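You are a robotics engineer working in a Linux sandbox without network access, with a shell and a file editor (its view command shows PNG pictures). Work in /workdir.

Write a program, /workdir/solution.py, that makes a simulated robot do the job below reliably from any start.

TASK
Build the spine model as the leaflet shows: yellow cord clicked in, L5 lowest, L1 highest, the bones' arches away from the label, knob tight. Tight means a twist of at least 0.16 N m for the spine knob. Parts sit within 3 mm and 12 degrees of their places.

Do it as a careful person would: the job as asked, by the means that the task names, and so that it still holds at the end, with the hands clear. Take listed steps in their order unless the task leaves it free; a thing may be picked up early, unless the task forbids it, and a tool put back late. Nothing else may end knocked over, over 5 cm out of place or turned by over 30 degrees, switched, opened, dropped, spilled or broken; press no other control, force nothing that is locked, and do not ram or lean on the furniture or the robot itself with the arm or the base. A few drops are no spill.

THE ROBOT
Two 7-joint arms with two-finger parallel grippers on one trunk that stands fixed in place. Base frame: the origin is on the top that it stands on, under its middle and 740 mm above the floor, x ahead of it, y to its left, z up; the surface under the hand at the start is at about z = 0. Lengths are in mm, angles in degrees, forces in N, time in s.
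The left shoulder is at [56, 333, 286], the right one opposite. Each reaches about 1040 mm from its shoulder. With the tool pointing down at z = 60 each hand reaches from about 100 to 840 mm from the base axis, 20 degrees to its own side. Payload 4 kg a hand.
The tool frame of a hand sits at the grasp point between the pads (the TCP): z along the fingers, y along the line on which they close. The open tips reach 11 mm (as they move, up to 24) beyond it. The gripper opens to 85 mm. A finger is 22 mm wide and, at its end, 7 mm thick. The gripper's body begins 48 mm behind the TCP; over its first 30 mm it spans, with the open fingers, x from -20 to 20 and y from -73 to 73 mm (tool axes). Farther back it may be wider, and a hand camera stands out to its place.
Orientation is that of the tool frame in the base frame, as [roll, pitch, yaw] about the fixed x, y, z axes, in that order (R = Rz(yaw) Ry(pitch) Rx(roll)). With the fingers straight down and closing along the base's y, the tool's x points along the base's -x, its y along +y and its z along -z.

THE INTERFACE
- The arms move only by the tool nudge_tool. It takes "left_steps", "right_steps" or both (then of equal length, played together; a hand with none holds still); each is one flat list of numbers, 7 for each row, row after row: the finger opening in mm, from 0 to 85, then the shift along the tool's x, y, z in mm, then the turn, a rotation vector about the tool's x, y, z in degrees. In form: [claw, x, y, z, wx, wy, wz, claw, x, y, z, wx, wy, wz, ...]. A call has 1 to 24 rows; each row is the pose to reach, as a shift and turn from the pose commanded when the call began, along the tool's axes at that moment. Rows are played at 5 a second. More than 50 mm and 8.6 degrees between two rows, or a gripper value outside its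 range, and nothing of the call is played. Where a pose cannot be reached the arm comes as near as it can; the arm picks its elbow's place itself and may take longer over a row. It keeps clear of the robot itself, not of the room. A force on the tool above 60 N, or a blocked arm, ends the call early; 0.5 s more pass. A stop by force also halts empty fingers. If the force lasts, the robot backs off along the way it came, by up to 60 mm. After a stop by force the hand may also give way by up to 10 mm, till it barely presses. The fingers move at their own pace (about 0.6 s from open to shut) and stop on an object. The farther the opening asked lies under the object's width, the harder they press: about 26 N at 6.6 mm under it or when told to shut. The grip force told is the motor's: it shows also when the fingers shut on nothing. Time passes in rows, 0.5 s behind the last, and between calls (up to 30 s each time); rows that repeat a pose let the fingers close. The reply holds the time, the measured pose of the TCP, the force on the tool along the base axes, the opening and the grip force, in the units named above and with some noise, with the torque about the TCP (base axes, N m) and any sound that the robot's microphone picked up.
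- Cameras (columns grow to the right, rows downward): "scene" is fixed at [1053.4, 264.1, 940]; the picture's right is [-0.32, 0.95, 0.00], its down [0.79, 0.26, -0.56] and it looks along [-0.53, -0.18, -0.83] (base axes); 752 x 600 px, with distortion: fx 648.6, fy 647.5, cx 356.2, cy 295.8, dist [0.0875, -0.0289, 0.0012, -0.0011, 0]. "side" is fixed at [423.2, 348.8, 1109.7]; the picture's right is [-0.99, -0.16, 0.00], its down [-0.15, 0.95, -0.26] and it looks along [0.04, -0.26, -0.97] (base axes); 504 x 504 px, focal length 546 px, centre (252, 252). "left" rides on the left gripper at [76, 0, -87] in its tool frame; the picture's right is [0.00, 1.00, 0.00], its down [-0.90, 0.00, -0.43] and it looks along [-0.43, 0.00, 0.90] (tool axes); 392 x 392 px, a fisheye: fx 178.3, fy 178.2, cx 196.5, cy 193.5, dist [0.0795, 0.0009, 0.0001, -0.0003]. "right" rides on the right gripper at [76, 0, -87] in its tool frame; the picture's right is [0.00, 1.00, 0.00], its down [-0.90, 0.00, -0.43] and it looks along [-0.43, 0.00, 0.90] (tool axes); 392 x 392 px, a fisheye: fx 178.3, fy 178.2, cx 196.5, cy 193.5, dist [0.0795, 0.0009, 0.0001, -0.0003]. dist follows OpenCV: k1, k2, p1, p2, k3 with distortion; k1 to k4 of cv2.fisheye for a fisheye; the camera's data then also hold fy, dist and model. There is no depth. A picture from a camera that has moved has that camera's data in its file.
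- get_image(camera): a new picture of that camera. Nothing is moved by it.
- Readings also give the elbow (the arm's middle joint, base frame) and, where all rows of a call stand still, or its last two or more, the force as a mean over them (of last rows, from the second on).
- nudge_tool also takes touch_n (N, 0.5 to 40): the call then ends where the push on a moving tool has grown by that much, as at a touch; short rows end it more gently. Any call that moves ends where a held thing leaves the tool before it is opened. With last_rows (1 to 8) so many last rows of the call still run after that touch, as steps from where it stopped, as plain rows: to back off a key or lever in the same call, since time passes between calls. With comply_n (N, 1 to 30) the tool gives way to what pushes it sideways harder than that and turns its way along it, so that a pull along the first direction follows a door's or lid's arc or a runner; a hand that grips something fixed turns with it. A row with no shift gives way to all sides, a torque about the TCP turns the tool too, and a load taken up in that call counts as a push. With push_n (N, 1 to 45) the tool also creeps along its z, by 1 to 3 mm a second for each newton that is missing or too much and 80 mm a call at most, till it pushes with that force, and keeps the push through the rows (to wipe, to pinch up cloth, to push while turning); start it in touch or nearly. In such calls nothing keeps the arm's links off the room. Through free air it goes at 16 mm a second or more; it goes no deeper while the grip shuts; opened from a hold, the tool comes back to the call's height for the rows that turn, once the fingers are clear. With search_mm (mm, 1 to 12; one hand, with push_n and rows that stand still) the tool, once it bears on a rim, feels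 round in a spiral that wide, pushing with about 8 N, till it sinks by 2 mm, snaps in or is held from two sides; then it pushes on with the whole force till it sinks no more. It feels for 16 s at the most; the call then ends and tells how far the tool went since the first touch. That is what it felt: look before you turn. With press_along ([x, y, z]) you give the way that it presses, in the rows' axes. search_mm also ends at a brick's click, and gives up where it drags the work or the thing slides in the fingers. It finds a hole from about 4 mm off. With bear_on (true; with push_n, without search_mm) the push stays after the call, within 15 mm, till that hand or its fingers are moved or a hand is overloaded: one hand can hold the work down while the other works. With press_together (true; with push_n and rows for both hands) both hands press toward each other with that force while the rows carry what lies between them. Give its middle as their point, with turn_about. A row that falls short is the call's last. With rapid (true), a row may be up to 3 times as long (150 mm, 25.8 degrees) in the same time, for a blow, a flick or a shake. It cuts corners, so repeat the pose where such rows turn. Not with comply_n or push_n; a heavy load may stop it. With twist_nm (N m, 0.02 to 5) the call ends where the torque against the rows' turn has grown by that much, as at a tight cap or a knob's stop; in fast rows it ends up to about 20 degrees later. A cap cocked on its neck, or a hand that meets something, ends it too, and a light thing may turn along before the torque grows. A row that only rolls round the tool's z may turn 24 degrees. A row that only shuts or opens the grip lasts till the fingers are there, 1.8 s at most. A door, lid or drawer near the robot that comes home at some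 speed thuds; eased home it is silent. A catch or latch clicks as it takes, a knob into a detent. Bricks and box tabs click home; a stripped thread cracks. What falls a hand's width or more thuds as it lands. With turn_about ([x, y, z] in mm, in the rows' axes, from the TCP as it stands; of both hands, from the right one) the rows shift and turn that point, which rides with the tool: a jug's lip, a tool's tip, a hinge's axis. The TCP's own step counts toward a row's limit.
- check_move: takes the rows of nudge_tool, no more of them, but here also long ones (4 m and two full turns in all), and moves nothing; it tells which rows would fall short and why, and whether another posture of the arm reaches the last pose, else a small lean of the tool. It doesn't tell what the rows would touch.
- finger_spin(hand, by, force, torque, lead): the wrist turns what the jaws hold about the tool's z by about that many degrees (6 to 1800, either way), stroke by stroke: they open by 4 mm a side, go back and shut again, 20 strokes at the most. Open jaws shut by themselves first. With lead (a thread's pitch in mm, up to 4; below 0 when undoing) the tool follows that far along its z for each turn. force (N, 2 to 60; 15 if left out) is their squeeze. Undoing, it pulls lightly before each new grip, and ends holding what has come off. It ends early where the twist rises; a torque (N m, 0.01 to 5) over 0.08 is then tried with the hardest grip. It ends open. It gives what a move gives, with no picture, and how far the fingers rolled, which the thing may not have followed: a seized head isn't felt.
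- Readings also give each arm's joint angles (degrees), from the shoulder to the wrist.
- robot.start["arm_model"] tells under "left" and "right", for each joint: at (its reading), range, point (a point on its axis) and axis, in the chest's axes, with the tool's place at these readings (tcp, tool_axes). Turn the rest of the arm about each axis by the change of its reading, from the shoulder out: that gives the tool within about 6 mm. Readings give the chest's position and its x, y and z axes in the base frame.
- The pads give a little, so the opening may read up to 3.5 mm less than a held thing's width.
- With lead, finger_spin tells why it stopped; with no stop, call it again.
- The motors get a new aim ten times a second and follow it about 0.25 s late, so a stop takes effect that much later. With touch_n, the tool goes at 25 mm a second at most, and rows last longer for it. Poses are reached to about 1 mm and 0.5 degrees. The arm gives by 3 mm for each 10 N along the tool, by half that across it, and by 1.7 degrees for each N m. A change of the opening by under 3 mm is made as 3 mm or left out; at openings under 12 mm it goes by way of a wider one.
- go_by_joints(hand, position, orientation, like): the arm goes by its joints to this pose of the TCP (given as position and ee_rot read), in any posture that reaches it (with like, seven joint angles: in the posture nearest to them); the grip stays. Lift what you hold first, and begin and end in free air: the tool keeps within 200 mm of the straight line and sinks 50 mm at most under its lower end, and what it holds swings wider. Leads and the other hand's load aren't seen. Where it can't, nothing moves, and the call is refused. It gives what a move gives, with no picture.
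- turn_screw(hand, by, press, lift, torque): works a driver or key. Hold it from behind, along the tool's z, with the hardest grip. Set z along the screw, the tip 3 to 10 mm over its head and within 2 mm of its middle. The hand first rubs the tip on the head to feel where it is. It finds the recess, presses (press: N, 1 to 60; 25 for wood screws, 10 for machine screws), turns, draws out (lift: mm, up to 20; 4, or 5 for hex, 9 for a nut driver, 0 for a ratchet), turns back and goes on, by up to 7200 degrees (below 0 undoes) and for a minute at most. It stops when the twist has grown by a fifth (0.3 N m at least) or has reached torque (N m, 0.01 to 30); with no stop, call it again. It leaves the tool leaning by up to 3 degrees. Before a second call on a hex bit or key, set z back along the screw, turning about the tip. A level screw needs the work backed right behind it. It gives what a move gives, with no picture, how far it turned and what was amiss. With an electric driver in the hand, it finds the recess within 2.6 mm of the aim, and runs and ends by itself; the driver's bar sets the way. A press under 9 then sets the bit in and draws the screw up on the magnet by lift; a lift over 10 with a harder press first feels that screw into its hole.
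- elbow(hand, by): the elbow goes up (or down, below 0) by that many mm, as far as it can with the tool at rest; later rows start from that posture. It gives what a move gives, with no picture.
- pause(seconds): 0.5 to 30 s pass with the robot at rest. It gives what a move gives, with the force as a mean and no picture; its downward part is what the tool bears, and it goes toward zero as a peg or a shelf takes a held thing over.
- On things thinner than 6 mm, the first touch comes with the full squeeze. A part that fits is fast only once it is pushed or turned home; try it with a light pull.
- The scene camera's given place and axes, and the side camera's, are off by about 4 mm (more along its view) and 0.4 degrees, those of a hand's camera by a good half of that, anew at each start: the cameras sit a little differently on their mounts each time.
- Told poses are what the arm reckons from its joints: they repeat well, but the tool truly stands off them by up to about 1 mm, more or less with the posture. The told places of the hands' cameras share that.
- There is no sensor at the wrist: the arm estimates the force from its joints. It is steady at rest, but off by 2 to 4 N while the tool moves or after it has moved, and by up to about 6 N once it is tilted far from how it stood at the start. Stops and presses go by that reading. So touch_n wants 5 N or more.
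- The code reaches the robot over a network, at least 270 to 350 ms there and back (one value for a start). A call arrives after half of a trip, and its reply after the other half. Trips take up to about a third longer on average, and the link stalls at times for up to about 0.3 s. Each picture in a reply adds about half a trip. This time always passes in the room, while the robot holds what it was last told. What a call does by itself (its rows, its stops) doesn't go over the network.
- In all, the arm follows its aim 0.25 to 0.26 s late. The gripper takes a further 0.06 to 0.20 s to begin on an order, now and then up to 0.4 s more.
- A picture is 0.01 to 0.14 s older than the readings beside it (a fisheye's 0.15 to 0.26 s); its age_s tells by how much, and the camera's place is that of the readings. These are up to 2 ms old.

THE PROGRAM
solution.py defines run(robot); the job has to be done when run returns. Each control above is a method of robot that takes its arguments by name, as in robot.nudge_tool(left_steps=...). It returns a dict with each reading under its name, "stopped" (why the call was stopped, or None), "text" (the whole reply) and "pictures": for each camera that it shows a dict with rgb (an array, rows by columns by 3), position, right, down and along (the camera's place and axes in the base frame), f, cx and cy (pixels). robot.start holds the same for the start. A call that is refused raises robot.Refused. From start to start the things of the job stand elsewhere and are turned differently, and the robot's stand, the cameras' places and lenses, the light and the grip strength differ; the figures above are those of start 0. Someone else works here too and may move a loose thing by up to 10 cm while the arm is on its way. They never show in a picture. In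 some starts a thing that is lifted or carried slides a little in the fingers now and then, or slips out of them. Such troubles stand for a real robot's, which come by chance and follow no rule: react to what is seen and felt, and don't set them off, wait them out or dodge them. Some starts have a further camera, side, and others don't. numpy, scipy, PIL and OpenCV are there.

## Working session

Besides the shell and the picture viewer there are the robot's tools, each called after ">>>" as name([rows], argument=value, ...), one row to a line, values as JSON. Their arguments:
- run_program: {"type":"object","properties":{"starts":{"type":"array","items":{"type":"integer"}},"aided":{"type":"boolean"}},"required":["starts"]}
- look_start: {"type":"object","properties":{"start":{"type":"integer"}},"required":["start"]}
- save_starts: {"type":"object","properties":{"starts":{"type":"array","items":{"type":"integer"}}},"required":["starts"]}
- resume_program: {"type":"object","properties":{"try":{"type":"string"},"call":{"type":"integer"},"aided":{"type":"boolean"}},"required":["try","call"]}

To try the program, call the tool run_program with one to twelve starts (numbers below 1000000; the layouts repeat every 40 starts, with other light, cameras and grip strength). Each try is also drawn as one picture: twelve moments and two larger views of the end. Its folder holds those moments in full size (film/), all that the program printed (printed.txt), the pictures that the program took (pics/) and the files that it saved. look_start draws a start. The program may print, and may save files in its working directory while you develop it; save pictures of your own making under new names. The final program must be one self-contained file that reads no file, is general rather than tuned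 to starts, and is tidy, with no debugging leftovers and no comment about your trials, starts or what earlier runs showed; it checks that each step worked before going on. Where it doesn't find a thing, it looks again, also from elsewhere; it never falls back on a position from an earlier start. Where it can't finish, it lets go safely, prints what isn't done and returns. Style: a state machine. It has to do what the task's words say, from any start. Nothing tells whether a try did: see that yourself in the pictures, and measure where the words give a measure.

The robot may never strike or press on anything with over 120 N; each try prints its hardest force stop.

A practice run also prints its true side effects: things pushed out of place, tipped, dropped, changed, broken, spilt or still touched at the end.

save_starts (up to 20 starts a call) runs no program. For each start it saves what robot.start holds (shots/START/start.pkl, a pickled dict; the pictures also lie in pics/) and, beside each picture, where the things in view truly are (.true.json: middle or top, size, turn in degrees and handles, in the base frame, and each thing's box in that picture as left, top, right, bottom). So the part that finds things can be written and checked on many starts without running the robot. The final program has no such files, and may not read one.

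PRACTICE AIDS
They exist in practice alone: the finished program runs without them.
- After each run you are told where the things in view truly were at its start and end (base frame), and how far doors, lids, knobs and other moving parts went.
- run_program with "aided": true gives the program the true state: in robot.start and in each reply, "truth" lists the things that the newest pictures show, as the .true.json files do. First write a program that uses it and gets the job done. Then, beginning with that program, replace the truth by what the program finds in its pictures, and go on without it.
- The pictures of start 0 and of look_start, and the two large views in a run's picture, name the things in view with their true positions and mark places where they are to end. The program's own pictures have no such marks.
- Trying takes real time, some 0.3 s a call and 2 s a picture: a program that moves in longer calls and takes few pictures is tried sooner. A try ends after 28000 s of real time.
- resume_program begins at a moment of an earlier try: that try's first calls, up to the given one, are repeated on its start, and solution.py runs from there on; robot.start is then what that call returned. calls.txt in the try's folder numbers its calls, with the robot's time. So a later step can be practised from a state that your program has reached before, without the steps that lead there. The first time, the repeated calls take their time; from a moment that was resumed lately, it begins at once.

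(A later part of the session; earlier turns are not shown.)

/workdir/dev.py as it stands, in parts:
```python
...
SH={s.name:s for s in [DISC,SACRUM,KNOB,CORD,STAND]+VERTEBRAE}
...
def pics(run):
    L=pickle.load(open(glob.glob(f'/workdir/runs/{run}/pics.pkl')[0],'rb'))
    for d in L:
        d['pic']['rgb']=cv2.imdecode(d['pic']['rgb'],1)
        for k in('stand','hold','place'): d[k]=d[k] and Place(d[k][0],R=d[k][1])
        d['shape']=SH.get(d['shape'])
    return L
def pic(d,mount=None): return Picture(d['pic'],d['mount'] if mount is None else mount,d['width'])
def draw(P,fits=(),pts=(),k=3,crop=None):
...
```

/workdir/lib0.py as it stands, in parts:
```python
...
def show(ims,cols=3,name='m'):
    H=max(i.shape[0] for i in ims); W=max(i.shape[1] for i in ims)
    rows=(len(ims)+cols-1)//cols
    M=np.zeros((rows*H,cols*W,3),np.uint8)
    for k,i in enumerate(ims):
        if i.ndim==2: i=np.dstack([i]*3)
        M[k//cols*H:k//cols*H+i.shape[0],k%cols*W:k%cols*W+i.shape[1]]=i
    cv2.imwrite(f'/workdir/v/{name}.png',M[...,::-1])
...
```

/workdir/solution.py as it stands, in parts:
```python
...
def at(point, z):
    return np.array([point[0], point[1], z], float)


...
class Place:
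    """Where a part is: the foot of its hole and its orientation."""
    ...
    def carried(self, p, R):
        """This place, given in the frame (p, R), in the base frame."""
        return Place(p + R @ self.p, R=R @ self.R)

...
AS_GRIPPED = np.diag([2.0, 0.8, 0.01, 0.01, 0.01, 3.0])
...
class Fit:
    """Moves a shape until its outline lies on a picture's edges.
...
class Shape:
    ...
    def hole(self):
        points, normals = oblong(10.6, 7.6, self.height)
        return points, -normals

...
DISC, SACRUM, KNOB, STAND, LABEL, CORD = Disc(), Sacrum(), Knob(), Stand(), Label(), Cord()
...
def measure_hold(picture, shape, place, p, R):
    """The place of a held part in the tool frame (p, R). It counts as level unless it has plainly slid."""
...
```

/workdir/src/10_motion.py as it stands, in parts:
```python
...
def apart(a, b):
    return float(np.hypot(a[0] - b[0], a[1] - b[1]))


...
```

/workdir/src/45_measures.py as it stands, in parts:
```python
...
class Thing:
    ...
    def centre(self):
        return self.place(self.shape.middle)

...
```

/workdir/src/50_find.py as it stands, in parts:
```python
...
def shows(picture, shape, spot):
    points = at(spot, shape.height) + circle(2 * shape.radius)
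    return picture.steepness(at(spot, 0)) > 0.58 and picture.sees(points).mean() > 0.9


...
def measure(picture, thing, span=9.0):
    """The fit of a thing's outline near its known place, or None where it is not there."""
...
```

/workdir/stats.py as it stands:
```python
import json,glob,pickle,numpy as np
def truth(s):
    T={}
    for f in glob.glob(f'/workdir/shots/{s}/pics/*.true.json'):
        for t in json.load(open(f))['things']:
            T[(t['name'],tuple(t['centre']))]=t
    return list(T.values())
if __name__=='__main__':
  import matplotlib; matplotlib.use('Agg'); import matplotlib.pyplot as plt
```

```bash
cd /workdir; cp solution.py good_021.py; for s in 2 3 32 13 9 26; do echo "== $s"; grep "SETBACK\|reply\|MOVED\|drift\|spin\|real" runs/021_start$s/log.txt | grep -v "heard: thud)\|heard: snap)" | cut -c1-210 | head -28; done
```

```text
== 2
179 p19   drift left [1.34 -0.93 14.4]
181 p19   drift left [-1.20 1.40 -14.1]
386 p42   drift left [-0.35 -1.53 0.12]
404 p43   drift left [-0.17 1.14 -1.00]
410 p46 SETBACK approach the L3 is not where it was
858 p94 spin 890.0  [536.1 44.5 261.5] [-0.22 0.10 0.12]
930 p94 spin 900.0  [536.7 44.4 259.1] [-0.06 0.08 0.06]
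980 p94 spin 361.0 the twist at the wrist rose to the torque asked for [536.7 43.9 258.2] [-0.01 -0.04 0.17]
991 p94 spin 1.00 the twist at the wrist rose to the torque asked for [536.7 44.1 258.2] [-0.16 0.25 0.22]
1003 p95 real 1486.9
== 3
166 p19   drift left [-0.06 -1.16 9.70]
168 p19   drift left [0.30 1.50 -9.50]
228 p26   reply carry [627.9 102.1 70.0] 0.00 (stopped in row 7 (left hand): the held thing left the tool; the commanded pose is now the measured one)
228 p26 SETBACK carry the L5 has slipped from the fingers
420 p51   drift right [-1.41 -0.22 0.70]
450 p54   drift right [0.32 0.52 -1.30]
507 p61   drift right [-0.06 -0.75 1.22]
578 p68 SETBACK approach the right arm did not get where it was sent
579 p68 SETBACK recover the right arm did not get where it was sent
591 p68   drift right [2.15 0.39 1.10]
910 p94 spin 870.0  [339.8 -75.3 261.4] [0.12 0.14 0.12]
970 p94 spin 710.0  [339.9 -74.8 259.3] [-0.12 0.37 -0.07]
1036 p94 spin 579.0 the twist at the wrist rose to the torque asked for [339.3 -74.8 258.0] [-0.08 0.06 -0.05]
1048 p94 spin 2.00 the twist at the wrist rose to the torque asked for [339.1 -74.7 257.9] [0.02 0.47 0.03]
1060 p95 SETBACK finish the left arm did not get where it was sent
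1060 p95 real 1347.4
== 32
171 p18   drift left [1.55 -0.24 -0.18]
187 p19   drift left [0.36 -1.22 16.3] [0.70 0.65 -0.40]
189 p19   drift left [-0.80 1.10 -16.0]
191 p19   drift left [0.16 -1.28 0.00] [-0.60 -0.70 0.01]
284 p31   reply carry [327.8 56.7 106.4] 0.00 (stopped in row 16 (left hand): the held thing left the tool; the commanded pose is now the measured one)
284 p31 SETBACK carry the disc has slipped from the fingers
338 p39   drift left [-0.72 -1.54 0.30]
340 p39   drift left [0.20 1.60 -0.40]
358 p40   drift right [1.62 -0.17 3.00]
370 p43   drift right [1.22 1.13 0.10]
373 p44   drift right [-1.58 -1.67 0.20]
405 p49   drift right [0.86 1.37 0.43]
415 p50   drift right [0.90 -0.04 1.29]
421 p50   drift right [0.17 -0.26 -1.57]
423 p50   drift right [-0.68 -1.45 0.10]
431 p50   drift right [-2.85 1.59 -4.70]
643 p73   drift left [0.30 -1.05 -1.68]
659 p74   drift left [-0.32 1.33 1.72]
687 p78   drift left [0.79 -1.17 0.33]
692 p78   drift left [-1.65 0.35 -0.47]
709 p80   drift left [-0.14 -0.34 -1.60]
712 p81   drift left [1.46 -0.24 0.62]
721 p82   reply carry [251.4 120.8 67.2] 14.5 (stopped in row 6 (left hand): the held thing left the tool; the commanded pose is now the measured one)
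721 p82 SETBACK carry the disc has slipped from the fingers
882 p95 spin 920.0  [451.1 38.1 258.1] [0.10 0.14 -0.09]
954 p95 spin 900.0  [450.8 38.1 253.6] [0.01 0.16 0.01]
993 p95 spin 322.0 the twist at the wrist rose to the torque asked for [451.1 38.5 252.7] [0.08 0.12 0.08]
1006 p95 spin 1.00 the twist at the wrist rose to the torque asked for [451.1 38.5 252.6] [0.11 0.04 -0.04]
== 13
161 p19   drift left [1.66 -2.55 15.9]
163 p19   drift left [-1.90 2.50 -15.7]
651 p73   drift right [0.50 -1.51 0.30]
654 p73   drift right [-0.18 1.51 -0.70]
772 p81 spin 910.0  [471.2 33.8 261.5] [0.17 0.17 -0.04]
832 p81 spin 710.0  [471.7 33.7 260.5] [0.20 -0.03 -0.20]
904 p81 spin 531.0 the twist at the wrist rose to the torque asked for [472.2 34.0 259.0] [0.12 -0.12 -0.11]
916 p81 spin 1.00 the twist at the wrist rose to the torque asked for [472.4 34.2 258.9] [-0.02 0.01 -0.03]
926 p82   drift right [1.45 0.09 0.40]
926 p82 real 1285.3
== 9
153 p15   drift right [-1.40 -0.20 -0.30]
267 p19   drift right [-1.00 -0.80 -1.10]
280 p19   drift right [0.40 -2.00 -1.40]
283 p20   drift right [0.22 0.48 1.49]
340 p21   drift right [-1.70 -0.60 -0.11]
389 p23   drift right [-2.00 -0.20 1.10]
396 p24   drift right [1.43 0.54 2.10]
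398 p25   drift right [-0.07 0.14 -0.58] [0.90 -0.00 -0.50]
423 p27   drift right [-0.47 1.16 16.2]
425 p27   drift right [0.80 -1.90 -15.2]
472 p32   drift right [-0.25 0.09 -3.90]
482 p32   drift left [-0.04 -0.36 -1.50]
540 p42   drift left [-0.28 1.52 0.57]
553 p42   drift left [-0.35 -1.29 1.10]
563 p42   drift right [0.36 0.08 3.30]
572 p44   drift right [-0.44 1.01 1.22]
574 p44   drift right [0.06 -0.79 -1.28]
586 p44   drift right [0.89 -1.27 0.92]
608 p47   drift right [-0.87 1.06 -1.08]
620 p48   drift right [0.67 -0.51 1.92]
646 p50   drift right [-0.36 0.96 -2.30]
666 p52   drift right [-1.37 0.27 0.16]
669 p52   drift right [1.40 -0.90 0.10]
697 p54   drift right [-0.03 -0.07 1.53]
752 p60   drift right [0.36 -0.94 -1.30]
755 p61   drift right [-1.04 1.56 -0.02]
767 p62   drift right [0.63 -0.48 1.78]
793 p64   drift right [-0.20 -0.33 -1.70]
== 26
176 p19   drift left [1.69 -0.97 16.0]
178 p19   drift left [-1.80 1.70 -15.8]
263 p28   reply pick [724.7 227.9 70.2] 0.00 (stopped in row 4 (left hand): the held thing left the tool; the commanded pose is now the measured one)
263 p28 SETBACK pick the L5 has slipped from the fingers
638 p68   drift right [-3.93 0.93 -0.30]
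657 p71   drift right [1.80 1.07 0.00]
672 p73   drift right [-1.77 -0.68 0.60]
690 p73   drift right [3.85 -1.21 -0.30]
917 p89 spin 920.0  [533.2 161.7 261.7] [0.16 0.14 -0.08]
989 p89 spin 900.0  [532.2 161.7 261.4] [0.29 0.08 -0.06]
1028 p89 spin 322.0 the twist at the wrist rose to the torque asked for [532.7 161.5 261.0] [0.21 -0.13 -0.11]
1040 p89 spin 2.00 the twist at the wrist rose to the torque asked for [532.9 161.8 260.7] [-0.05 0.19 -0.02]
1050 p90 real 1327.5
```

```bash
cd /workdir; cat > /tmp/a.py <<'EOF'
from dev import *
for s in (32,9,26):
    L=pics(f'021_start{s}')
    E=[]
    for d in L:
        p,R=d['pose']; c=np.array(d['pic']['position'])
        E.append(np.r_[(c-p)@R])
    E=np.array(E); 
    for a in('left','right'):
        m=np.array([d['arm']==a for d in L])
        if m.sum()>3:
            e=np.linalg.norm(E[m]-np.median(E[m],0),axis=1); print(s,a,np.median(E[m],0).round(1),np.percentile(e,[50,90,100]).round(2))
print(L[5]['pic'].keys(), L[5]['pic']['position'], L[5]['pic']['right'], L[5]['pose'])
EOF
python - < /tmp/a.py; for s in 2 3 32 13 9 26; do grep -A3 " cord (" runs/021_start$s/log.txt | cut -c1-160; done
```

```text
32 left [ 75.6   0.1 -88. ] [0.43 0.71 1.68]
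32 right [ 75.7  -0.  -86.5] [0.55 0.64 0.66]
9 left [ 75.8   0.1 -87.9] [0.46 0.78 1.3 ]
9 right [ 75.7  -0.1 -86.7] [0.45 0.84 1.45]
26 left [ 75.7  -0.1 -88.1] [0.45 0.8  1.14]
26 right [ 75.9  -0.4 -86.7] [0.65 0.8  0.89]
dict_keys(['position', 'right', 'down', 'along', 'f', 'cx', 'cy', 'fy', 'dist', 'model', 'age_s', 'rgb']) [215.8  88.  392.6] [ 0.3343  0.9425 -0.0015] (array([287.4,  62.3, 304.6]), array([[-9.42640055e-01,  3.33806859e-01,  1.64521893e-03],
       [ 3.33806351e-01,  9.42641491e-01, -5.82602580e-04],
       [-1.74532837e-03,  1.22406425e-16, -9.99998477e-01]]))
173 p19 cord (0 0) [0.38 -0.52 45.3] [1.00 1.30 5.30]
177 p19   reply plug_in [509.0 38.9 219.8] 8.90 (heard: snap)
177 p19 push [3.02 -1.19 42.3] [-2.70 3.20 22.8]
179 p19   drift left [1.34 -0.93 14.4]
161 p19 cord (0 0) [0.36 -1.25 45.1] [0.20 -0.20 5.80]
164 p19   reply plug_in [313.4 -80.5 215.1] 8.70 (heard: snap)
164 p19 push [0.56 -2.32 37.7] [-0.30 2.70 18.4]
166 p19   drift left [-0.06 -1.16 9.70]
182 p19 cord (0 0) [-0.10 0.11 45.7] [-1.00 0.10 5.30]
186 p19   reply plug_in [448.0 10.1 221.4] 8.70 (heard: snap)
186 p19 push [2.25 -2.25 44.3] [-4.10 1.70 26.0]
187 p19   drift left [0.36 -1.22 16.3] [0.70 0.65 -0.40]
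155 p19 cord (0 0) [0.18 0.51 45.2] [-2.00 1.10 6.50]
159 p19   reply plug_in [472.3 3.90 221.1] 8.70 (heard: snap)
159 p19 push [2.55 -3.30 43.9] [-4.60 1.40 25.4]
161 p19   drift left [1.66 -2.55 15.9]
417 p27 cord (0 0) [-0.14 0.00 45.2] [-1.20 -0.70 5.00]
421 p27   reply plug_in [228.9 238.9 221.7] 8.80 (heard: snap)
421 p27 push [-0.06 3.70 44.2] [-1.80 -2.30 21.3]
423 p27   drift right [-0.47 1.16 16.2]
171 p19 cord (0 0) [0.58 -0.23 45.0] [-0.80 -1.70 4.50]
174 p19   reply plug_in [549.3 137.0 221.4] 8.80 (heard: snap)
174 p19 push [3.82 -2.52 44.0] [-1.80 -1.80 24.8]
176 p19   drift left [1.69 -0.97 16.0]
```

```bash
cd /workdir; grep -v "drift\| stand \[" runs/021_start3/log.txt | sed -n '/^54[0-9]\|^5[5-9][0-9]\|^6[0-4][0-9]/p' | cut -c1-260; tail -5 runs/021_start3/log.txt | cut -c1-200; grep -n "nudge" runs/021_start3/calls.txt | tail -3;  for s in 2 3 32 13 9 26; do grep " stud \| rod " runs/021_start$s/log.txt | grep -v "stud [a-zA-Z0-9]* (0 0) .* 23[0-2]\.[0-9]\]" | grep -v "rod (0 0 0)" | cut -c1-160; done
```

```text
542 p65 grip L2 46.8 [-0.03 0.57 -0.52]
548 p66 held L2 0.90 [-0.97 -0.48 0.00] [0.01 -0.34 -0.49]
553 p66 stud L2 (0 0) [0.01 -0.43 231.5] [-0.80 1.30 -0.40]
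557 p66 rod (0 0 0) [-0.25 -0.14 171.4] 172.0 [-1.40 -2.20 0.00]
562 p67 seated L2 1.00 0.20
562 p67 plan disc right fetch [0.00 0.00 5.00] 0 -25 [138.0 -237.7 26.4] -0.88 [229.0 98.6 71.4] -0.89 10 22
578 p68 SETBACK approach the right arm did not get where it was sent
579 p68 SETBACK recover the right arm did not get where it was sent
609 p73 survey 5 [340.8 -74.8 0.00] 99.2 leaflet 0.90 [636.0 -180.0 0.00] 180.0 ((disc [135.9 -240.8]) (knob [236.2 21.5]) (L1 [801.9 40.8]) (disc [54.0 -221.4]))
609 p73   cannot 24 left hand would fall short: row 20, 21, 22, 23, 24 (row 20: the arm would meet the other arm; short by 32.0 mm and 0.0 degrees; another posture of the arm reaches the last pose)
609 p73   rejected disc left True 170 0 True 304.6
609 p73 plan disc left fetch [0.00 0.00 5.00] 260 0 [54.0 -221.4 23.6] 25.9 [272.0 100.0 68.6] 25.9 12 24
627 p75 near disc [-2.56 0.23 0.00] 7.82 0.98
632 p75 grip disc 48.7 [-0.14 0.38 0.51]
646 p75 down [272.1 100.3 0.00] 78.5
648 p75 plan disc left  [0.00 0.00 5.00] 90.0 0.00 [272.1 100.3 22.4] 215.8 [340.8 -74.8 277.4] 244.4 4 16
1036 p94 spin 579.0 the twist at the wrist rose to the torque asked for [339.3 -74.8 258.0] [-0.08 0.06 -0.05]
1048 p94 spin 2.00 the twist at the wrist rose to the torque asked for [339.1 -74.7 257.9] [0.02 0.47 0.03]
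1054 p95 seated knob 1.00 
1060 p95 SETBACK finish the left arm did not get where it was sent
1060 p95 real 1347.4
415:415 1049.7 s nudge_tool
416:416 1051.2 s nudge_tool
419:419 1060.2 s nudge_tool
728 p83 stud knob (0 0) [-0.19 -0.14 241.8] [-0.40 -0.20 1.70]
734 p84 stud knob (0 0) [-0.24 -0.10 242.3] [-0.10 -1.00 3.10]
740 p85 stud knob (0 1) [0.90 1.22 241.9] [0.10 -0.90 1.60]
746 p86 stud knob (0 -1) [-0.38 -0.96 241.8] [0.80 -0.60 2.00]
752 p87 stud knob (1.80 0) [1.25 -0.32 242.1] [0.00 0.00 3.10]
758 p88 stud knob (-1.80 0) [-1.70 0.13 241.8] [0.10 0.00 1.80]
764 p89 stud knob (0 2) [0.45 1.73 242.1] [0.20 -1.00 1.70]
770 p90 stud knob (0 -2) [-0.31 -1.94 242.0] [1.00 0.10 2.40]
777 p91 stud knob (2 1.30) [2.37 1.50 242.3] [-0.40 -1.20 2.70]
783 p92 stud knob (-2 -1.30) [-2.37 -1.25 242.0] [-0.50 -0.80 2.30]
789 p93 stud knob (2 -1.30) [2.06 -0.60 241.8] [-0.40 1.10 1.80]
796 p94 stud knob (-2 1.30) [-2.12 1.87 235.9] [0.70 0.60 1.80]
847 p94 stud knob (0 0) [0.82 1.11 235.5] [0.70 -0.40 -0.40]
138 p15 rod (0 0.80 0) [0.55 0.51 228.2] 164.5 [-1.70 0.70 -0.50]
142 p15 rod (0 -0.80 0) [-0.10 -0.37 228.8] 164.5 [-3.40 0.00 -0.70]
144 p15 rod (0 0 4) [-0.48 0.24 228.8] 164.5 [0.20 -0.20 0.20]
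150 p15 rod (0 0 -4) [0.75 -0.34 164.0] 164.5 [-3.10 0.70 0.80]
216 p23 stud disc (0 0) [0.02 -0.75 241.8] [-0.20 0.90 1.20]
456 p53 stud L4 (0 0) [0.14 0.59 241.5] [0.10 -0.50 0.90]
571 p66 stud disc (0 0) [-0.56 -0.63 241.9] [0.70 0.80 0.40]
811 p94 stud knob (0 0) [-0.24 0.30 241.9] [0.40 -0.70 1.10]
818 p95 stud knob (0 0) [1.91 0.43 236.2] [-0.90 -0.40 0.00]
684 p77 stud knob (0 0) [0.51 0.23 241.9] [-0.80 0.60 1.40]
690 p78 stud knob (0 0) [0.20 -0.27 242.2] [-1.90 0.10 1.30]
696 p79 stud knob (0 1) [-0.92 0.82 241.8] [-0.10 0.20 1.40]
702 p80 stud knob (0 -1) [0.41 -1.00 241.9] [-0.10 -0.20 0.50]
708 p81 stud knob (1.80 0) [1.26 1.04 236.3] [0.40 -2.00 7.10]
140 p15 stud sacrum (0 0) [0.13 -0.35 237.9] [-0.60 -0.50 2.90]
145 p15 rod (0 0.80 0) [-0.30 1.31 238.2] 165.3 [-1.00 -0.30 1.20]
148 p15 rod (0 -0.80 0) [0.29 -0.80 238.1] 165.3 [-0.30 -0.70 0.40]
152 p15 rod (0 0 4) [0.01 -0.20 238.1] 165.3 [-0.90 -0.90 0.00]
155 p15 rod (0 0 -4) [0.94 0.12 238.2] 165.3 [-0.30 -0.50 0.30]
158 p15 rod (1.20 0 0) [1.00 -0.38 238.1] 165.3 [-0.60 -0.40 0.20]
161 p15 rod (-1.20 0 0) [-1.00 0.55 238.3] 165.3 [0.20 -0.50 1.00]
169 p16 stud sacrum (0 0) [-0.57 -0.61 238.2] [-0.40 -0.30 1.00]
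174 p16 rod (0 0.80 0) [-0.18 0.67 238.2] 165.4 [-0.80 -0.80 1.20]
177 p16 rod (0 -0.80 0) [1.10 -1.06 238.0] 165.4 [-0.40 -0.90 0.70]
180 p16 rod (0 0 4) [-0.57 -0.38 238.1] 165.4 [-0.80 -0.50 1.80]
184 p16 rod (0 0 -4) [-0.17 0.67 238.1] 165.4 [-0.20 0.00 1.20]
187 p16 rod (1.20 0 0) [2.04 -0.25 237.9] 165.4 [-1.00 0.30 0.80]
190 p16 rod (-1.20 0 0) [-1.54 0.49 238.1] 165.4 [-1.00 -0.70 0.30]
198 p17 stud sacrum (0 1) [-0.34 -0.03 238.3] [-0.50 -0.80 1.50]
203 p17 rod (0 0.80 0) [0.08 0.76 238.2] 165.4 [-0.90 -1.00 1.60]
206 p17 rod (0 -0.80 0) [0.34 -1.92 238.1] 165.4 [-0.50 -0.30 0.30]
209 p17 rod (0 0 4) [0.06 0.88 238.0] 165.4 [-0.60 -0.80 1.10]
213 p17 rod (0 0 -4) [-0.22 -0.11 238.2] 165.4 [-2.00 -0.40 0.60]
216 p17 rod (1.20 0 0) [2.13 0.09 225.0] 165.4 [0.20 -0.20 1.70]
220 p17 rod (-1.20 0 0) [1.88 -0.13 225.0] 165.4 [-0.80 -0.40 0.50]
228 p18 stud sacrum (0 -1) [0.15 -0.81 238.2] [-0.70 -0.20 1.10]
233 p18 rod (0 0.80 0) [-0.13 0.97 238.2] 165.4 [-1.30 -0.90 1.00]
236 p18 rod (0 -0.80 0) [0.48 -0.73 238.3] 165.4 [0.00 0.10 1.30]
239 p18 rod (0 0 4) [-0.53 -0.26 238.1] 165.4 [-1.00 0.40 1.10]
242 p18 rod (0 0 -4) [0.00 0.06 238.1] 165.4 [0.30 -0.60 0.70]
245 p18 rod (1.20 0 0) [0.86 -0.61 238.1] 165.4 [-0.40 -1.30 1.60]
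249 p18 rod (-1.20 0 0) [-1.15 0.69 237.9] 165.4 [0.00 -1.20 1.90]
256 p19 stud sacrum (1.80 0) [2.21 0.45 232.4] [0.10 1.80 0.50]
262 p19 rod (0 0.80 0) [0.38 0.64 225.1] 165.2 [0.40 0.40 1.10]
265 p19 rod (0 -0.80 0) [0.37 0.41 225.1] 165.2 [0.50 2.80 0.40]
269 p19 rod (0 0 4) [0.25 0.54 225.2] 165.2 [0.30 2.50 0.50]
272 p19 rod (0 0 -4) [0.05 0.12 224.9] 165.2 [-0.40 2.90 0.00]
275 p19 rod (1.20 0 0) [0.30 0.39 225.1] 165.2 [0.10 2.80 0.50]
278 p19 rod (-1.20 0 0) [0.12 0.14 225.1] 165.2 [-1.20 2.70 0.70]
287 p20 stud sacrum (-1.80 0) [-3.05 -0.96 238.3] [-0.20 -0.80 1.40]
292 p20 rod (0 0.80 0) [-0.36 1.01 237.9] 165.4 [0.20 -0.50 -0.10]
295 p20 rod (0 -0.80 0) [-0.02 -0.80 238.3] 165.4 [-0.50 -1.00 0.70]
298 p20 rod (0 0 4) [-0.37 -0.26 237.9] 165.4 [-0.80 -1.60 1.30]
301 p20 rod (0 0 -4) [0.62 0.02 238.0] 165.4 [-0.60 -0.30 0.40]
304 p20 rod (1.20 0 0) [1.23 -0.01 238.1] 165.4 [0.20 -0.70 1.30]
308 p20 rod (-1.20 0 0) [-1.28 0.21 238.2] 165.4 [0.40 -1.00 0.00]
315 p21 stud sacrum (0 2) [-0.27 1.71 238.0] [-0.50 -0.20 1.30]
320 p21 rod (0 0.80 0) [0.28 1.37 237.9] 165.4 [-0.20 -0.70 1.40]
323 p21 rod (0 -0.80 0) [0.33 -1.18 237.9] 165.4 [-1.30 0.20 1.60]
326 p21 rod (0 0 4) [-1.13 -0.13 238.1] 165.4 [0.10 -1.60 0.10]
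330 p21 rod (0 0 -4) [0.38 0.28 237.9] 165.4 [-0.60 -0.60 0.70]
334 p21 rod (1.20 0 0) [2.21 0.45 224.9] 165.4 [-0.20 -1.00 1.90]
337 p21 rod (-1.20 0 0) [0.29 -0.24 225.1] 165.4 [3.20 0.90 -0.10]
345 p22 stud sacrum (0 -2) [-0.29 -2.15 238.0] [-1.10 -1.10 0.90]
350 p22 rod (0 0.80 0) [0.85 0.58 238.1] 165.3 [-1.60 -0.40 0.80]
354 p22 rod (0 -0.80 0) [0.48 -1.35 238.1] 165.3 [-1.20 -0.40 0.60]
357 p22 rod (0 0 4) [-0.72 0.46 237.9] 165.3 [-1.30 -0.60 0.60]
360 p22 rod (0 0 -4) [0.74 0.39 237.9] 165.3 [-0.30 -1.30 -0.60]
363 p22 rod (1.20 0 0) [0.21 0.07 237.8] 165.3 [-1.20 -0.60 1.10]
366 p22 rod (-1.20 0 0) [-1.14 0.15 238.0] 165.3 [-0.80 -0.20 0.40]
374 p23 stud sacrum (2 1.30) [2.19 1.08 231.9] [-0.40 -0.40 -0.50]
380 p23 rod (0 0.80 0) [0.02 0.99 224.8] 165.4 [-0.60 -0.50 0.00]
383 p23 rod (0 -0.80 0) [0.01 -0.63 224.8] 165.4 [-0.80 0.10 0.40]
388 p23 rod (0 0 4) [2.31 0.02 190.8] 165.4 [1.80 -0.20 -1.10]
836 p86 stud knob (0 0) [0.38 0.21 241.7] [0.50 -2.10 0.50]
842 p87 stud knob (0 0) [-0.33 0.06 241.9] [-0.20 -0.60 0.10]
848 p88 stud knob (0 1) [0.05 0.25 242.0] [-2.20 -1.50 0.80]
854 p89 stud knob (0 -1) [0.27 -0.74 236.2] [0.00 -0.60 0.70]
```

```bash
cd /workdir; for s in 2 3 32 13 26; do echo "== $s"; tac runs/021_start$s/log.txt | awk '/plan knob/{c=1} {print} c&&/ stand \[/{n++} n==2{exit}' | tac | grep -v "spin\|seated\|real\|drift" | cut -c1-150 | awk 'NR<=22 || /235\.|236\./'; done; sed -n 1,30p runs/021_start9/log.txt | grep -v " rod " | cut -c1-200
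```

```text
== 2
625 p72 stand [536.3 45.4 0.00] 0.56 [535.9 45.3 0.00] 100.3 1.00
625 p72 held L1 0.83 [-1.08 0.49 -0.00] [-0.02 -0.43 -0.00]
630 p72 stud L1 (0 0) [-0.48 -0.36 232.1] [-0.50 -1.10 -1.00]
634 p72 rod (0 0 0) [-0.74 0.23 197.8] 197.5 [-1.60 -1.30 -0.70]
645 p73 plan disc right  [0.00 0.00 5.00] 90.0 0.00 [212.8 268.8 22.4] 229.4 [535.9 45.3 277.4] 208.0 5 18
645 p73   cannot 24 right hand would fall short: row 24 (row 24: joint 7 at its end (1 is at the shoulder); short by 1.0 mm and 56.0 degrees; another 
645 p73   cannot 24 right hand would fall short: row 24 (row 24: joint 6, 7 at its end (1 is at the shoulder); short by 1.0 mm and 15.0 degrees; anoth
664 p76 mount [2.01 0.39 -0.54 0.03 0.29 0.08] 0.09 ((stand 3) (disc 3) (knob 2))
664 p76 plan disc right  [0.00 0.00 5.00] 90.0 0.00 [211.8 268.4 22.4] 226.3 [536.1 44.8 277.4] 207.9 5 18
674 p78 near disc [0.40 -2.05 0.00] 0.57 1.00
680 p78 grip disc 48.8 [-0.02 -0.04 -0.08]
686 p79 stand [536.5 45.2 0.00] 0.54 [536.1 45.1 0.00] 99.8 1.00
686 p79 held disc 0.81 [-0.62 0.09 -0.01] [0.00 3.02 0.51]
692 p79 stud disc (0 0) [0.11 0.54 232.0] [-0.30 0.40 1.60]
693 p79 rod (0 0 0) [-0.14 1.16 221.3] 221.5 [-3.00 -2.00 1.60]
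698 p80 plan knob right  [0.00 0.00 9.00] 0.00 0.00 [279.9 -43.5 27.7] 52.5 [536.1 45.1 282.7] 180.0 5 28
709 p82 near knob [2.22 0.06 0.00] 0.00 0.95
714 p82 grip knob 29.0 [-0.31 0.22 -0.17]
723 p83 stand [536.2 45.3 0.00] 0.54 [535.7 45.2 0.00] 99.5 1.00
723 p83 held knob 0.78 [-1.03 0.07 0.00] [0.00 0.00 -1.15]
728 p83 stud knob (0 0) [-0.19 -0.14 241.8] [-0.40 -0.20 1.70]
730 p84 stand [536.3 45.2 0.00] 0.54 [535.8 45.1 0.00] 99.4 1.00
796 p94 stud knob (-2 1.30) [-2.12 1.87 235.9] [0.70 0.60 1.80]
== 3
733 p84 stand [341.5 -74.0 0.00] 0.56 [340.9 -74.1 0.00] 99.0 1.00
733 p84 held L1 0.79 [0.68 0.15 0.00] [-0.02 0.23 -0.10]
738 p84 stud L1 (0 0) [0.23 0.28 232.0] [0.10 -1.30 1.40]
741 p84 rod (0 0 0) [-0.46 0.64 197.7] 197.5 [1.30 -3.50 1.10]
746 p85   cannot 15 left hand would fall short: row 11, 12, 13, 14, 15 (row 11: the arm would meet the other arm; short by 33.0 mm and 0.0 degrees; an
746 p85   rejected disc left True 170 0 True 304.6
746 p85   cannot 15 left hand would fall short: row 11, 12, 13, 14, 15 (row 11: the arm would meet the other arm; short by 33.0 mm and 0.0 degrees; an
746 p85   rejected disc left True 180 0 True 314.6
746 p85 plan disc left fetch [0.00 0.00 5.00] 0 -25 [137.7 -238.6 26.4] 134.4 [249.7 94.2 71.4] 104.1 11 23
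758 p87 near disc [-0.77 -0.07 0.00] -0.69 0.99
764 p87 grip disc 32.9 [-0.31 0.25 0.02]
777 p87 down [247.3 92.6 0.30] 52.7
779 p87 plan disc left  [0.00 0.00 5.00] 90.0 0.00 [247.3 92.6 22.4] 194.4 [340.9 -74.1 277.4] 244.2 4 19
790 p89 near disc [0.30 -0.35 0.00] -0.59 0.96
796 p89 grip disc 48.7 [-0.58 0.26 0.12]
802 p90 stand [341.2 -74.0 0.00] 0.56 [340.5 -74.1 0.00] 98.5 1.00
802 p90 held disc 0.71 [-0.01 -0.31 -0.03] [0.02 2.30 0.26]
807 p90 stud disc (0 0) [0.47 -0.12 231.5] [0.90 -1.60 0.70]
809 p90 rod (0 0 0) [-0.29 0.24 221.2] 221.5 [0.50 -1.90 0.90]
817 p91 plan knob left  [0.00 0.00 9.00] 0.00 0.00 [236.2 21.5 27.7] 60.3 [340.5 -74.1 282.7] 180.0 17 24
829 p93 near knob [-0.22 -0.80 0.00] 0.00 0.93
835 p93 grip knob 30.1 [-0.14 0.42 0.03]
847 p94 stud knob (0 0) [0.82 1.11 235.5] [0.70 -0.40 -0.40]
== 32
741 p87 stand [452.1 38.3 0.00] 0.65 [452.0 38.1 0.00] 167.4 1.00
741 p87 survey 5 [452.0 38.1 0.00] 167.4 leaflet 0.89 [768.0 -184.0 0.00] 176.0 ((disc [236.3 129.4]) (knob [162.0 -62.2]))
741 p87 plan disc left  [0.00 0.00 5.00] 90.0 0.00 [236.3 129.4 22.4] 209.6 [452.0 38.1 277.4] 294.1 4 23
756 p89 near disc [-1.06 0.31 0.00] -1.73 0.96
761 p89 grip disc 48.8 [-0.26 0.07 0.32]
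769 p90 stand [452.0 39.1 0.00] 0.51 [452.0 38.8 0.00] 167.7 1.00
769 p90 held disc 0.83 [-1.72 -0.27 -0.00] [0.00 0.59 -0.68]
774 p90 stud disc (0 0) [0.31 1.04 231.7] [-0.20 -3.10 0.60]
775 p90 rod (0 0 0) [-0.05 1.81 222.1] 221.5 [-0.70 -3.80 1.90]
780 p91 plan knob left  [0.00 0.00 9.00] 0.00 0.00 [162.0 -62.2 27.7] 75.4 [452.0 38.8 282.7] 180.0 5 28
793 p93 near knob [-2.51 0.30 0.00] 0.00 0.82
798 p93 grip knob 29.9 [0.11 -0.10 -0.47]
807 p94 stand [451.8 38.1 0.00] 0.54 [451.8 38.2 0.00] 166.8 0.80
807 p94 held knob 0.77 [-1.35 0.84 0.00] [0.00 0.00 -2.61]
811 p94 stud knob (0 0) [-0.24 0.30 241.9] [0.40 -0.70 1.10]
813 p95 stand [452.1 38.2 0.00] 0.54 [452.2 38.6 0.00] 166.3 0.88
813 p95 held knob 0.76 [0.33 -0.22 0.00] [0.00 0.00 -3.40]
818 p95 stud knob (0 0) [1.91 0.43 236.2] [-0.90 -0.40 0.00]
== 13
582 p66 stand [472.1 34.3 0.00] 0.51 [472.1 34.0 0.00] 177.3 1.00
582 p66 held L1 0.81 [0.29 0.25 0.00] [0.08 0.51 2.11]
586 p66 stud L1 (0 0) [-0.09 0.11 231.9] [-0.80 0.10 1.10]
590 p66 rod (0 0 0) [-0.25 0.30 196.9] 197.5 [-0.20 0.60 0.70]
600 p67 plan disc right  [0.00 0.00 5.00] 270.0 0.00 [157.3 143.1 22.4] 120.7 [472.1 34.0 277.4] 134.1 4 16
600 p67   cannot 24 right hand would fall short: row 24 (row 24: joint 7 at its end (1 is at the shoulder); short by 0.0 mm and 35.0 degrees; another 
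600 p67   cannot 24 right hand would fall short: row 24 (row 24: joint 7 at its end (1 is at the shoulder); short by 0.0 mm and 32.0 degrees; another 
619 p70 mount [-1.21 0.52 -1.21 0.12 0.08 0.08] 0.08 ((stand 3) (knob 3) (disc 2))
619 p70 plan disc right  [0.00 0.00 5.00] 90.0 0.00 [156.9 143.3 22.4] 298.0 [471.5 34.0 277.4] 134.2 4 29
627 p72 near disc [0.22 -2.06 0.00] 0.47 0.98
633 p72 grip disc 48.8 [-0.01 0.27 0.52]
642 p73 stand [471.6 34.7 0.00] 0.51 [471.6 34.5 0.00] 176.6 1.00
642 p73 held disc 0.71 [-0.55 -0.06 -0.01] [-0.04 1.21 -0.23]
647 p73 stud disc (0 0) [-0.23 0.53 231.8] [0.90 -2.80 -0.40]
648 p73 rod (0 0 0) [-0.56 1.02 222.1] 221.5 [-0.40 -4.50 1.90]
654 p74 plan knob right  [0.00 0.00 9.00] 0.00 0.00 [253.7 90.1 27.7] 65.2 [471.6 34.5 282.7] 180.0 4 27
665 p76 near knob [1.97 -1.46 0.00] 0.00 1.00
670 p76 grip knob 30.0 [-0.47 0.14 0.23]
679 p77 stand [471.9 34.4 0.00] 0.60 [471.9 34.3 0.00] 177.3 1.00
679 p77 held knob 0.80 [-1.05 0.35 0.00] [-0.00 0.00 0.31]
684 p77 stud knob (0 0) [0.51 0.23 241.9] [-0.80 0.60 1.40]
685 p78 stand [471.7 34.3 0.00] 0.57 [471.7 34.3 0.00] 177.3 1.00
708 p81 stud knob (1.80 0) [1.26 1.04 236.3] [0.40 -2.00 7.10]
== 26
720 p76 stand [533.4 161.8 0.00] 0.53 [533.4 161.7 0.00] -147.7 1.00
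720 p76 held L1 0.86 [-1.21 0.64 -0.01] [0.01 0.85 -0.97]
725 p76 stud L1 (0 0) [-0.67 -0.37 231.6] [-0.50 1.00 0.30]
728 p76 rod (0 0 0) [-0.41 0.42 197.2] 197.5 [-1.20 -2.70 -1.80]
733 p77 plan disc left fetch [0.00 0.00 5.00] 270 -25 [195.0 222.6 26.1] 69.7 [326.2 145.6 71.1] 70.1 0 5
752 p79 near disc [-0.51 0.53 0.00] 0.95 0.99
758 p79 grip disc 48.9 [0.04 0.42 0.16]
767 p79 down [323.8 144.1 1.40] 125.3
769 p79 plan disc left  [0.00 0.00 5.00] 90.0 0.00 [323.8 144.1 22.4] 250.5 [533.4 161.7 277.4] 321.9 4 21
778 p81 near disc [-1.47 -1.16 0.00] -4.55 0.96
784 p81 grip disc 48.9 [0.35 0.53 -0.08]
791 p82 stand [532.5 161.4 0.00] 0.53 [532.6 161.2 0.00] -147.9 1.00
791 p82 held disc 0.84 [-0.22 -0.04 -0.00] [0.08 -0.02 -3.07]
796 p82 stud disc (0 0) [-0.06 -0.38 231.3] [-3.30 -1.90 -1.50]
798 p82 rod (0 0 0) [-0.34 0.40 221.7] 221.5 [1.90 -4.30 0.00]
802 p83 plan knob left  [0.00 0.00 9.00] 0.00 0.00 [170.0 126.3 27.7] 61.6 [532.6 161.2 282.7] 180.0 5 31
816 p85 near knob [0.21 0.44 0.00] 0.00 0.98
822 p85 grip knob 29.5 [-0.07 -0.08 -0.07]
832 p86 stand [532.3 160.2 0.00] 0.46 [531.4 161.7 0.00] -152.3 0.33
832 p86 held knob 0.80 [-0.60 0.30 0.00] [0.00 0.00 -5.01]
836 p86 stud knob (0 0) [0.38 0.21 241.7] [0.50 -2.10 0.50]
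837 p87 stand [532.5 160.4 0.00] 0.43 [531.7 161.7 0.00] -150.6 0.40
854 p89 stud knob (0 -1) [0.27 -0.74 236.2] [0.00 -0.60 0.70]
34 p4 stand [242.5 213.9 0.00] 0.94 [242.3 214.3 0.00] 21.6 1.00
34 p4 stand [242.5 214.0 0.00] 0.93 [242.4 214.3 0.00] 21.5 1.00
34 p4 survey 5 [242.4 214.3 0.00] 21.5 leaflet 0.90 [660.0 -172.0 0.00] 178.0 ((sacrum [517.3 -50.3]) (disc [423.1 -114.1]) (disc [226.2 -8.09]) (disc [227.6 -226.0]) (disc [446.5 175.1]) (disc [400.5
55 p4 plan sacrum right  [0.00 11.0 28.0] 0.00 0.00 [517.3 -50.3 32.9] 30.5 [238.3 224.6 287.9] 50.6 4 18
55 p4   cannot 24 right hand would fall short: row 24 (row 24: joint 7 at its end (1 is at the shoulder); short by 0.0 mm and 60.0 degrees; another posture of the arm reaches the last pose)
100 p12 mount [2.48 2.13 -3.65 -0.10 0.24 -0.12] 0.20 ((disc 7) (disc 7) (sacrum 6) (disc 6) (knob 5) (stand 4) (disc 4))
100 p12 plan sacrum right  [0.00 11.0 28.0] 0.00 0.00 [515.3 -52.9 32.9] 28.4 [237.0 222.3 287.9] 50.7 4 18
122 p14 near sacrum [0.01 0.30 0.00] 0.08 0.90
128 p14 grip sacrum 55.2 [-0.49 0.11 -0.34]
135 p15 stand [240.5 211.9 0.00] 0.65 [240.6 211.8 0.00] 22.7 1.00
135 p15 held sacrum 0.62 [-3.92 -1.29 -0.09] [0.08 -3.62 -1.29]
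140 p15 stud sacrum (0 0) [0.13 -0.35 237.9] [-0.60 -0.50 2.90]
153 p15   drift right [-1.40 -0.20 -0.30]
164 p16 stand [240.7 211.8 0.00] 0.58 [240.8 211.6 0.00] 21.6 0.85
164 p16 held sacrum 0.64 [0.34 -0.10 -0.01] [0.15 0.26 0.26]
169 p16 stud sacrum (0 0) [-0.57 -0.61 238.2] [-0.40 -0.30 1.00]
```

```bash
cd /workdir; grep -l "search_mm" runs/*/solution.py; grep -rhi "search\|spiral\|felt\|sank\|sunk" runs/*/printed.txt | cut -c1-300 | head -20; cat > /tmp/a.py <<'EOF'
from dev import *
ims=[]
for s,i in ((2,83),(13,77),(26,86),(32,94),(3,94)):
    d=pics(f'021_start{s}')[i]; P=pic(d); p,R=d['pose']
    h=measure_hold(P,KNOB,d['hold'].carried(p,R),p,R); print(s,d['hold'].p.round(1),h.p.round(1),d['mount'].round(1))
    pl=h.carried(p,R); f=Fit(P,KNOB,pl,AS_GRIPPED*0.01,(1.5,),p)
    top=Place(at(d['stand'].p,221),d['stand'].yaw)
    g=Fit(P,DISC,top); print('  disc',(g.place.p-top.p)@R,g.share)
    ims.append(draw(P,[f,g],k=4,crop=(136,150,256,290)))
d=pics('021_start9')[15]; P=pic(d); p,R=d['pose']
h=measure_hold(P,SACRUM,d['hold'].carried(p,R),p,R);f=Fit(P,SACRUM,h.carried(p,R),AS_GRIPPED*0.01,(1.5,),p)
ims.append(draw(P,[f],pts=[d['hold'].carried(p,R)(SACRUM.hole()[0])],k=4,crop=(136,150,256,290)))
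show(ims,3)
EOF
python - < /tmp/a.py
```

```text
2 [-0.3  0.  27.5] [-1.3  0.1 27.5] [ 2.   0.4 -0.5  0.   0.3  0.1]
  disc [-0.87108032  0.54055077 -0.00340722] 0.41818181818181815
13 [-0.4  0.  27.9] [-1.5  0.4 27.9] [-1.2  0.5 -1.2  0.1  0.1  0.1]
  disc [-0.25445987  0.5838221  -0.00101896] 0.3888888888888889
26 [-0.1  0.  27.6] [-0.7  0.3 27.6] [ 2.   0.7  4.6 -0.1  0.1  0.1]
  disc [-0.57186755 -0.07182082 -0.0009981 ] 0.3018867924528302
32 [ 0.2  0.  27.2] [-1.2  0.8 27.2] [ 0.  -2.1 -1.4  0.1  0.4 -0.1]
  disc [ 0.34672173  0.93964296 -0.00224513] 0.4444444444444444
3 [-0.1  0.  27.7] [-1.2 -0.2 27.7] [ 0.3 -0.9  1.4 -0.1  0.2  0.2]
  disc [ 0.28221886  0.01479616 -0.00054422] 0.48148148148148145
```

View /workdir/v/m.png

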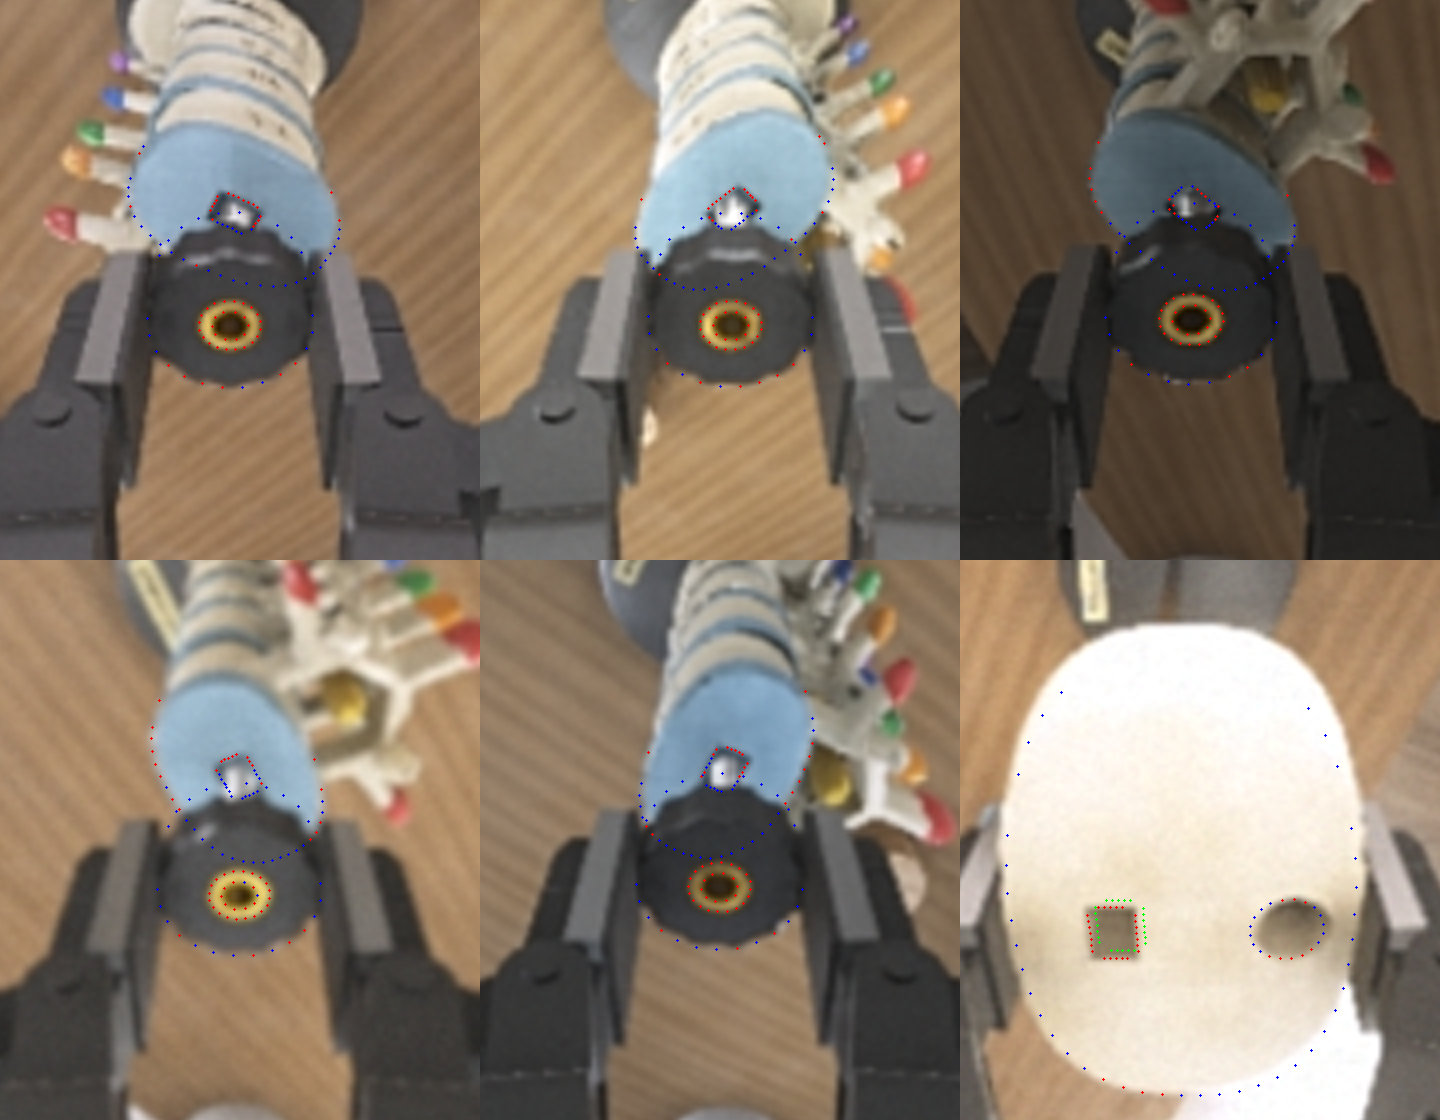

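```bash
cd /workdir; cat > /tmp/a.py <<'EOF'
from dev import *
res={}
for s in (2,3,32,13,9,26):
    L=pics(f'021_start{s}')
    last={a:[d['mount'] for d in L if d['arm']==a][-1] for a in set(d['arm'] for d in L)}
    groups={}
    for i,d in enumerate(L):
        if d['state'] not in('calibrate','approach','survey') or not last[d['arm']].any(): continue
        P=None
        for n,pl in d['loose']:
            if n not in('knob',): continue
            th=Thing(SH[n],Place(pl[0],R=pl[1])); c=th.centre()
            if np.linalg.norm(c-d['pic']['position'])>430: continue
            P=P or pic(d,last[d['arm']])
            if not shows(P,th.shape,c): continue
            f=measure(P,th)
            if f and f.share>0.75:
                key=next((k for k in groups if k[0]==n and k[1]==d['arm'] and apart(k[2],c)<8),(n,d['arm'],tuple(c[:2])))
                groups.setdefault(key,[]).append((f.place.p[:2],(P.position-f.place.p)[:2]/(P.position[2]-th.shape.height),np.linalg.norm(P.position-f.place.p)))
    for k,g in groups.items():
        if len(g)<4: continue
        p=np.array([x[0] for x in g]); v=np.array([x[1] for x in g]); p=p-p.mean(0); v=v-v.mean(0)
        dz=-(p*v).sum()/(v*v).sum(); print(s,k[:2],len(g),round(dz,2),round((v*v).sum(),2),np.std(p+dz*v).round(2))
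EOF
python - < /tmp/a.py; python - <<'EOF'
from stats import truth
print([t for t in truth(0) if 'knob' in t['name']])
EOF
```

```text
2 ('knob', 'left') 12 0.86 3.28 0.49
3 ('knob', 'left') 10 0.06 3.01 0.37
32 ('knob', 'left') 9 0.59 4.52 0.66
13 ('knob', 'left') 10 0.86 2.22 0.29
13 ('knob', 'right') 5 2.75 0.49 0.62
9 ('knob', 'right') 10 -0.38 1.5 0.25
9 ('knob', 'left') 24 -0.13 4.33 0.3
26 ('knob', 'left') 9 0.16 1.57 0.53
[{'name': 'spine knob', 'centre': [277.0, -28.0, 8.0], 'size': [30.0, 30.0, 15.0], 'yaw': 160.0, 'tilt': 0, 'foot_top_z': [0.0, 15.0], 'box': [27, 85, 44, 105]}]
```

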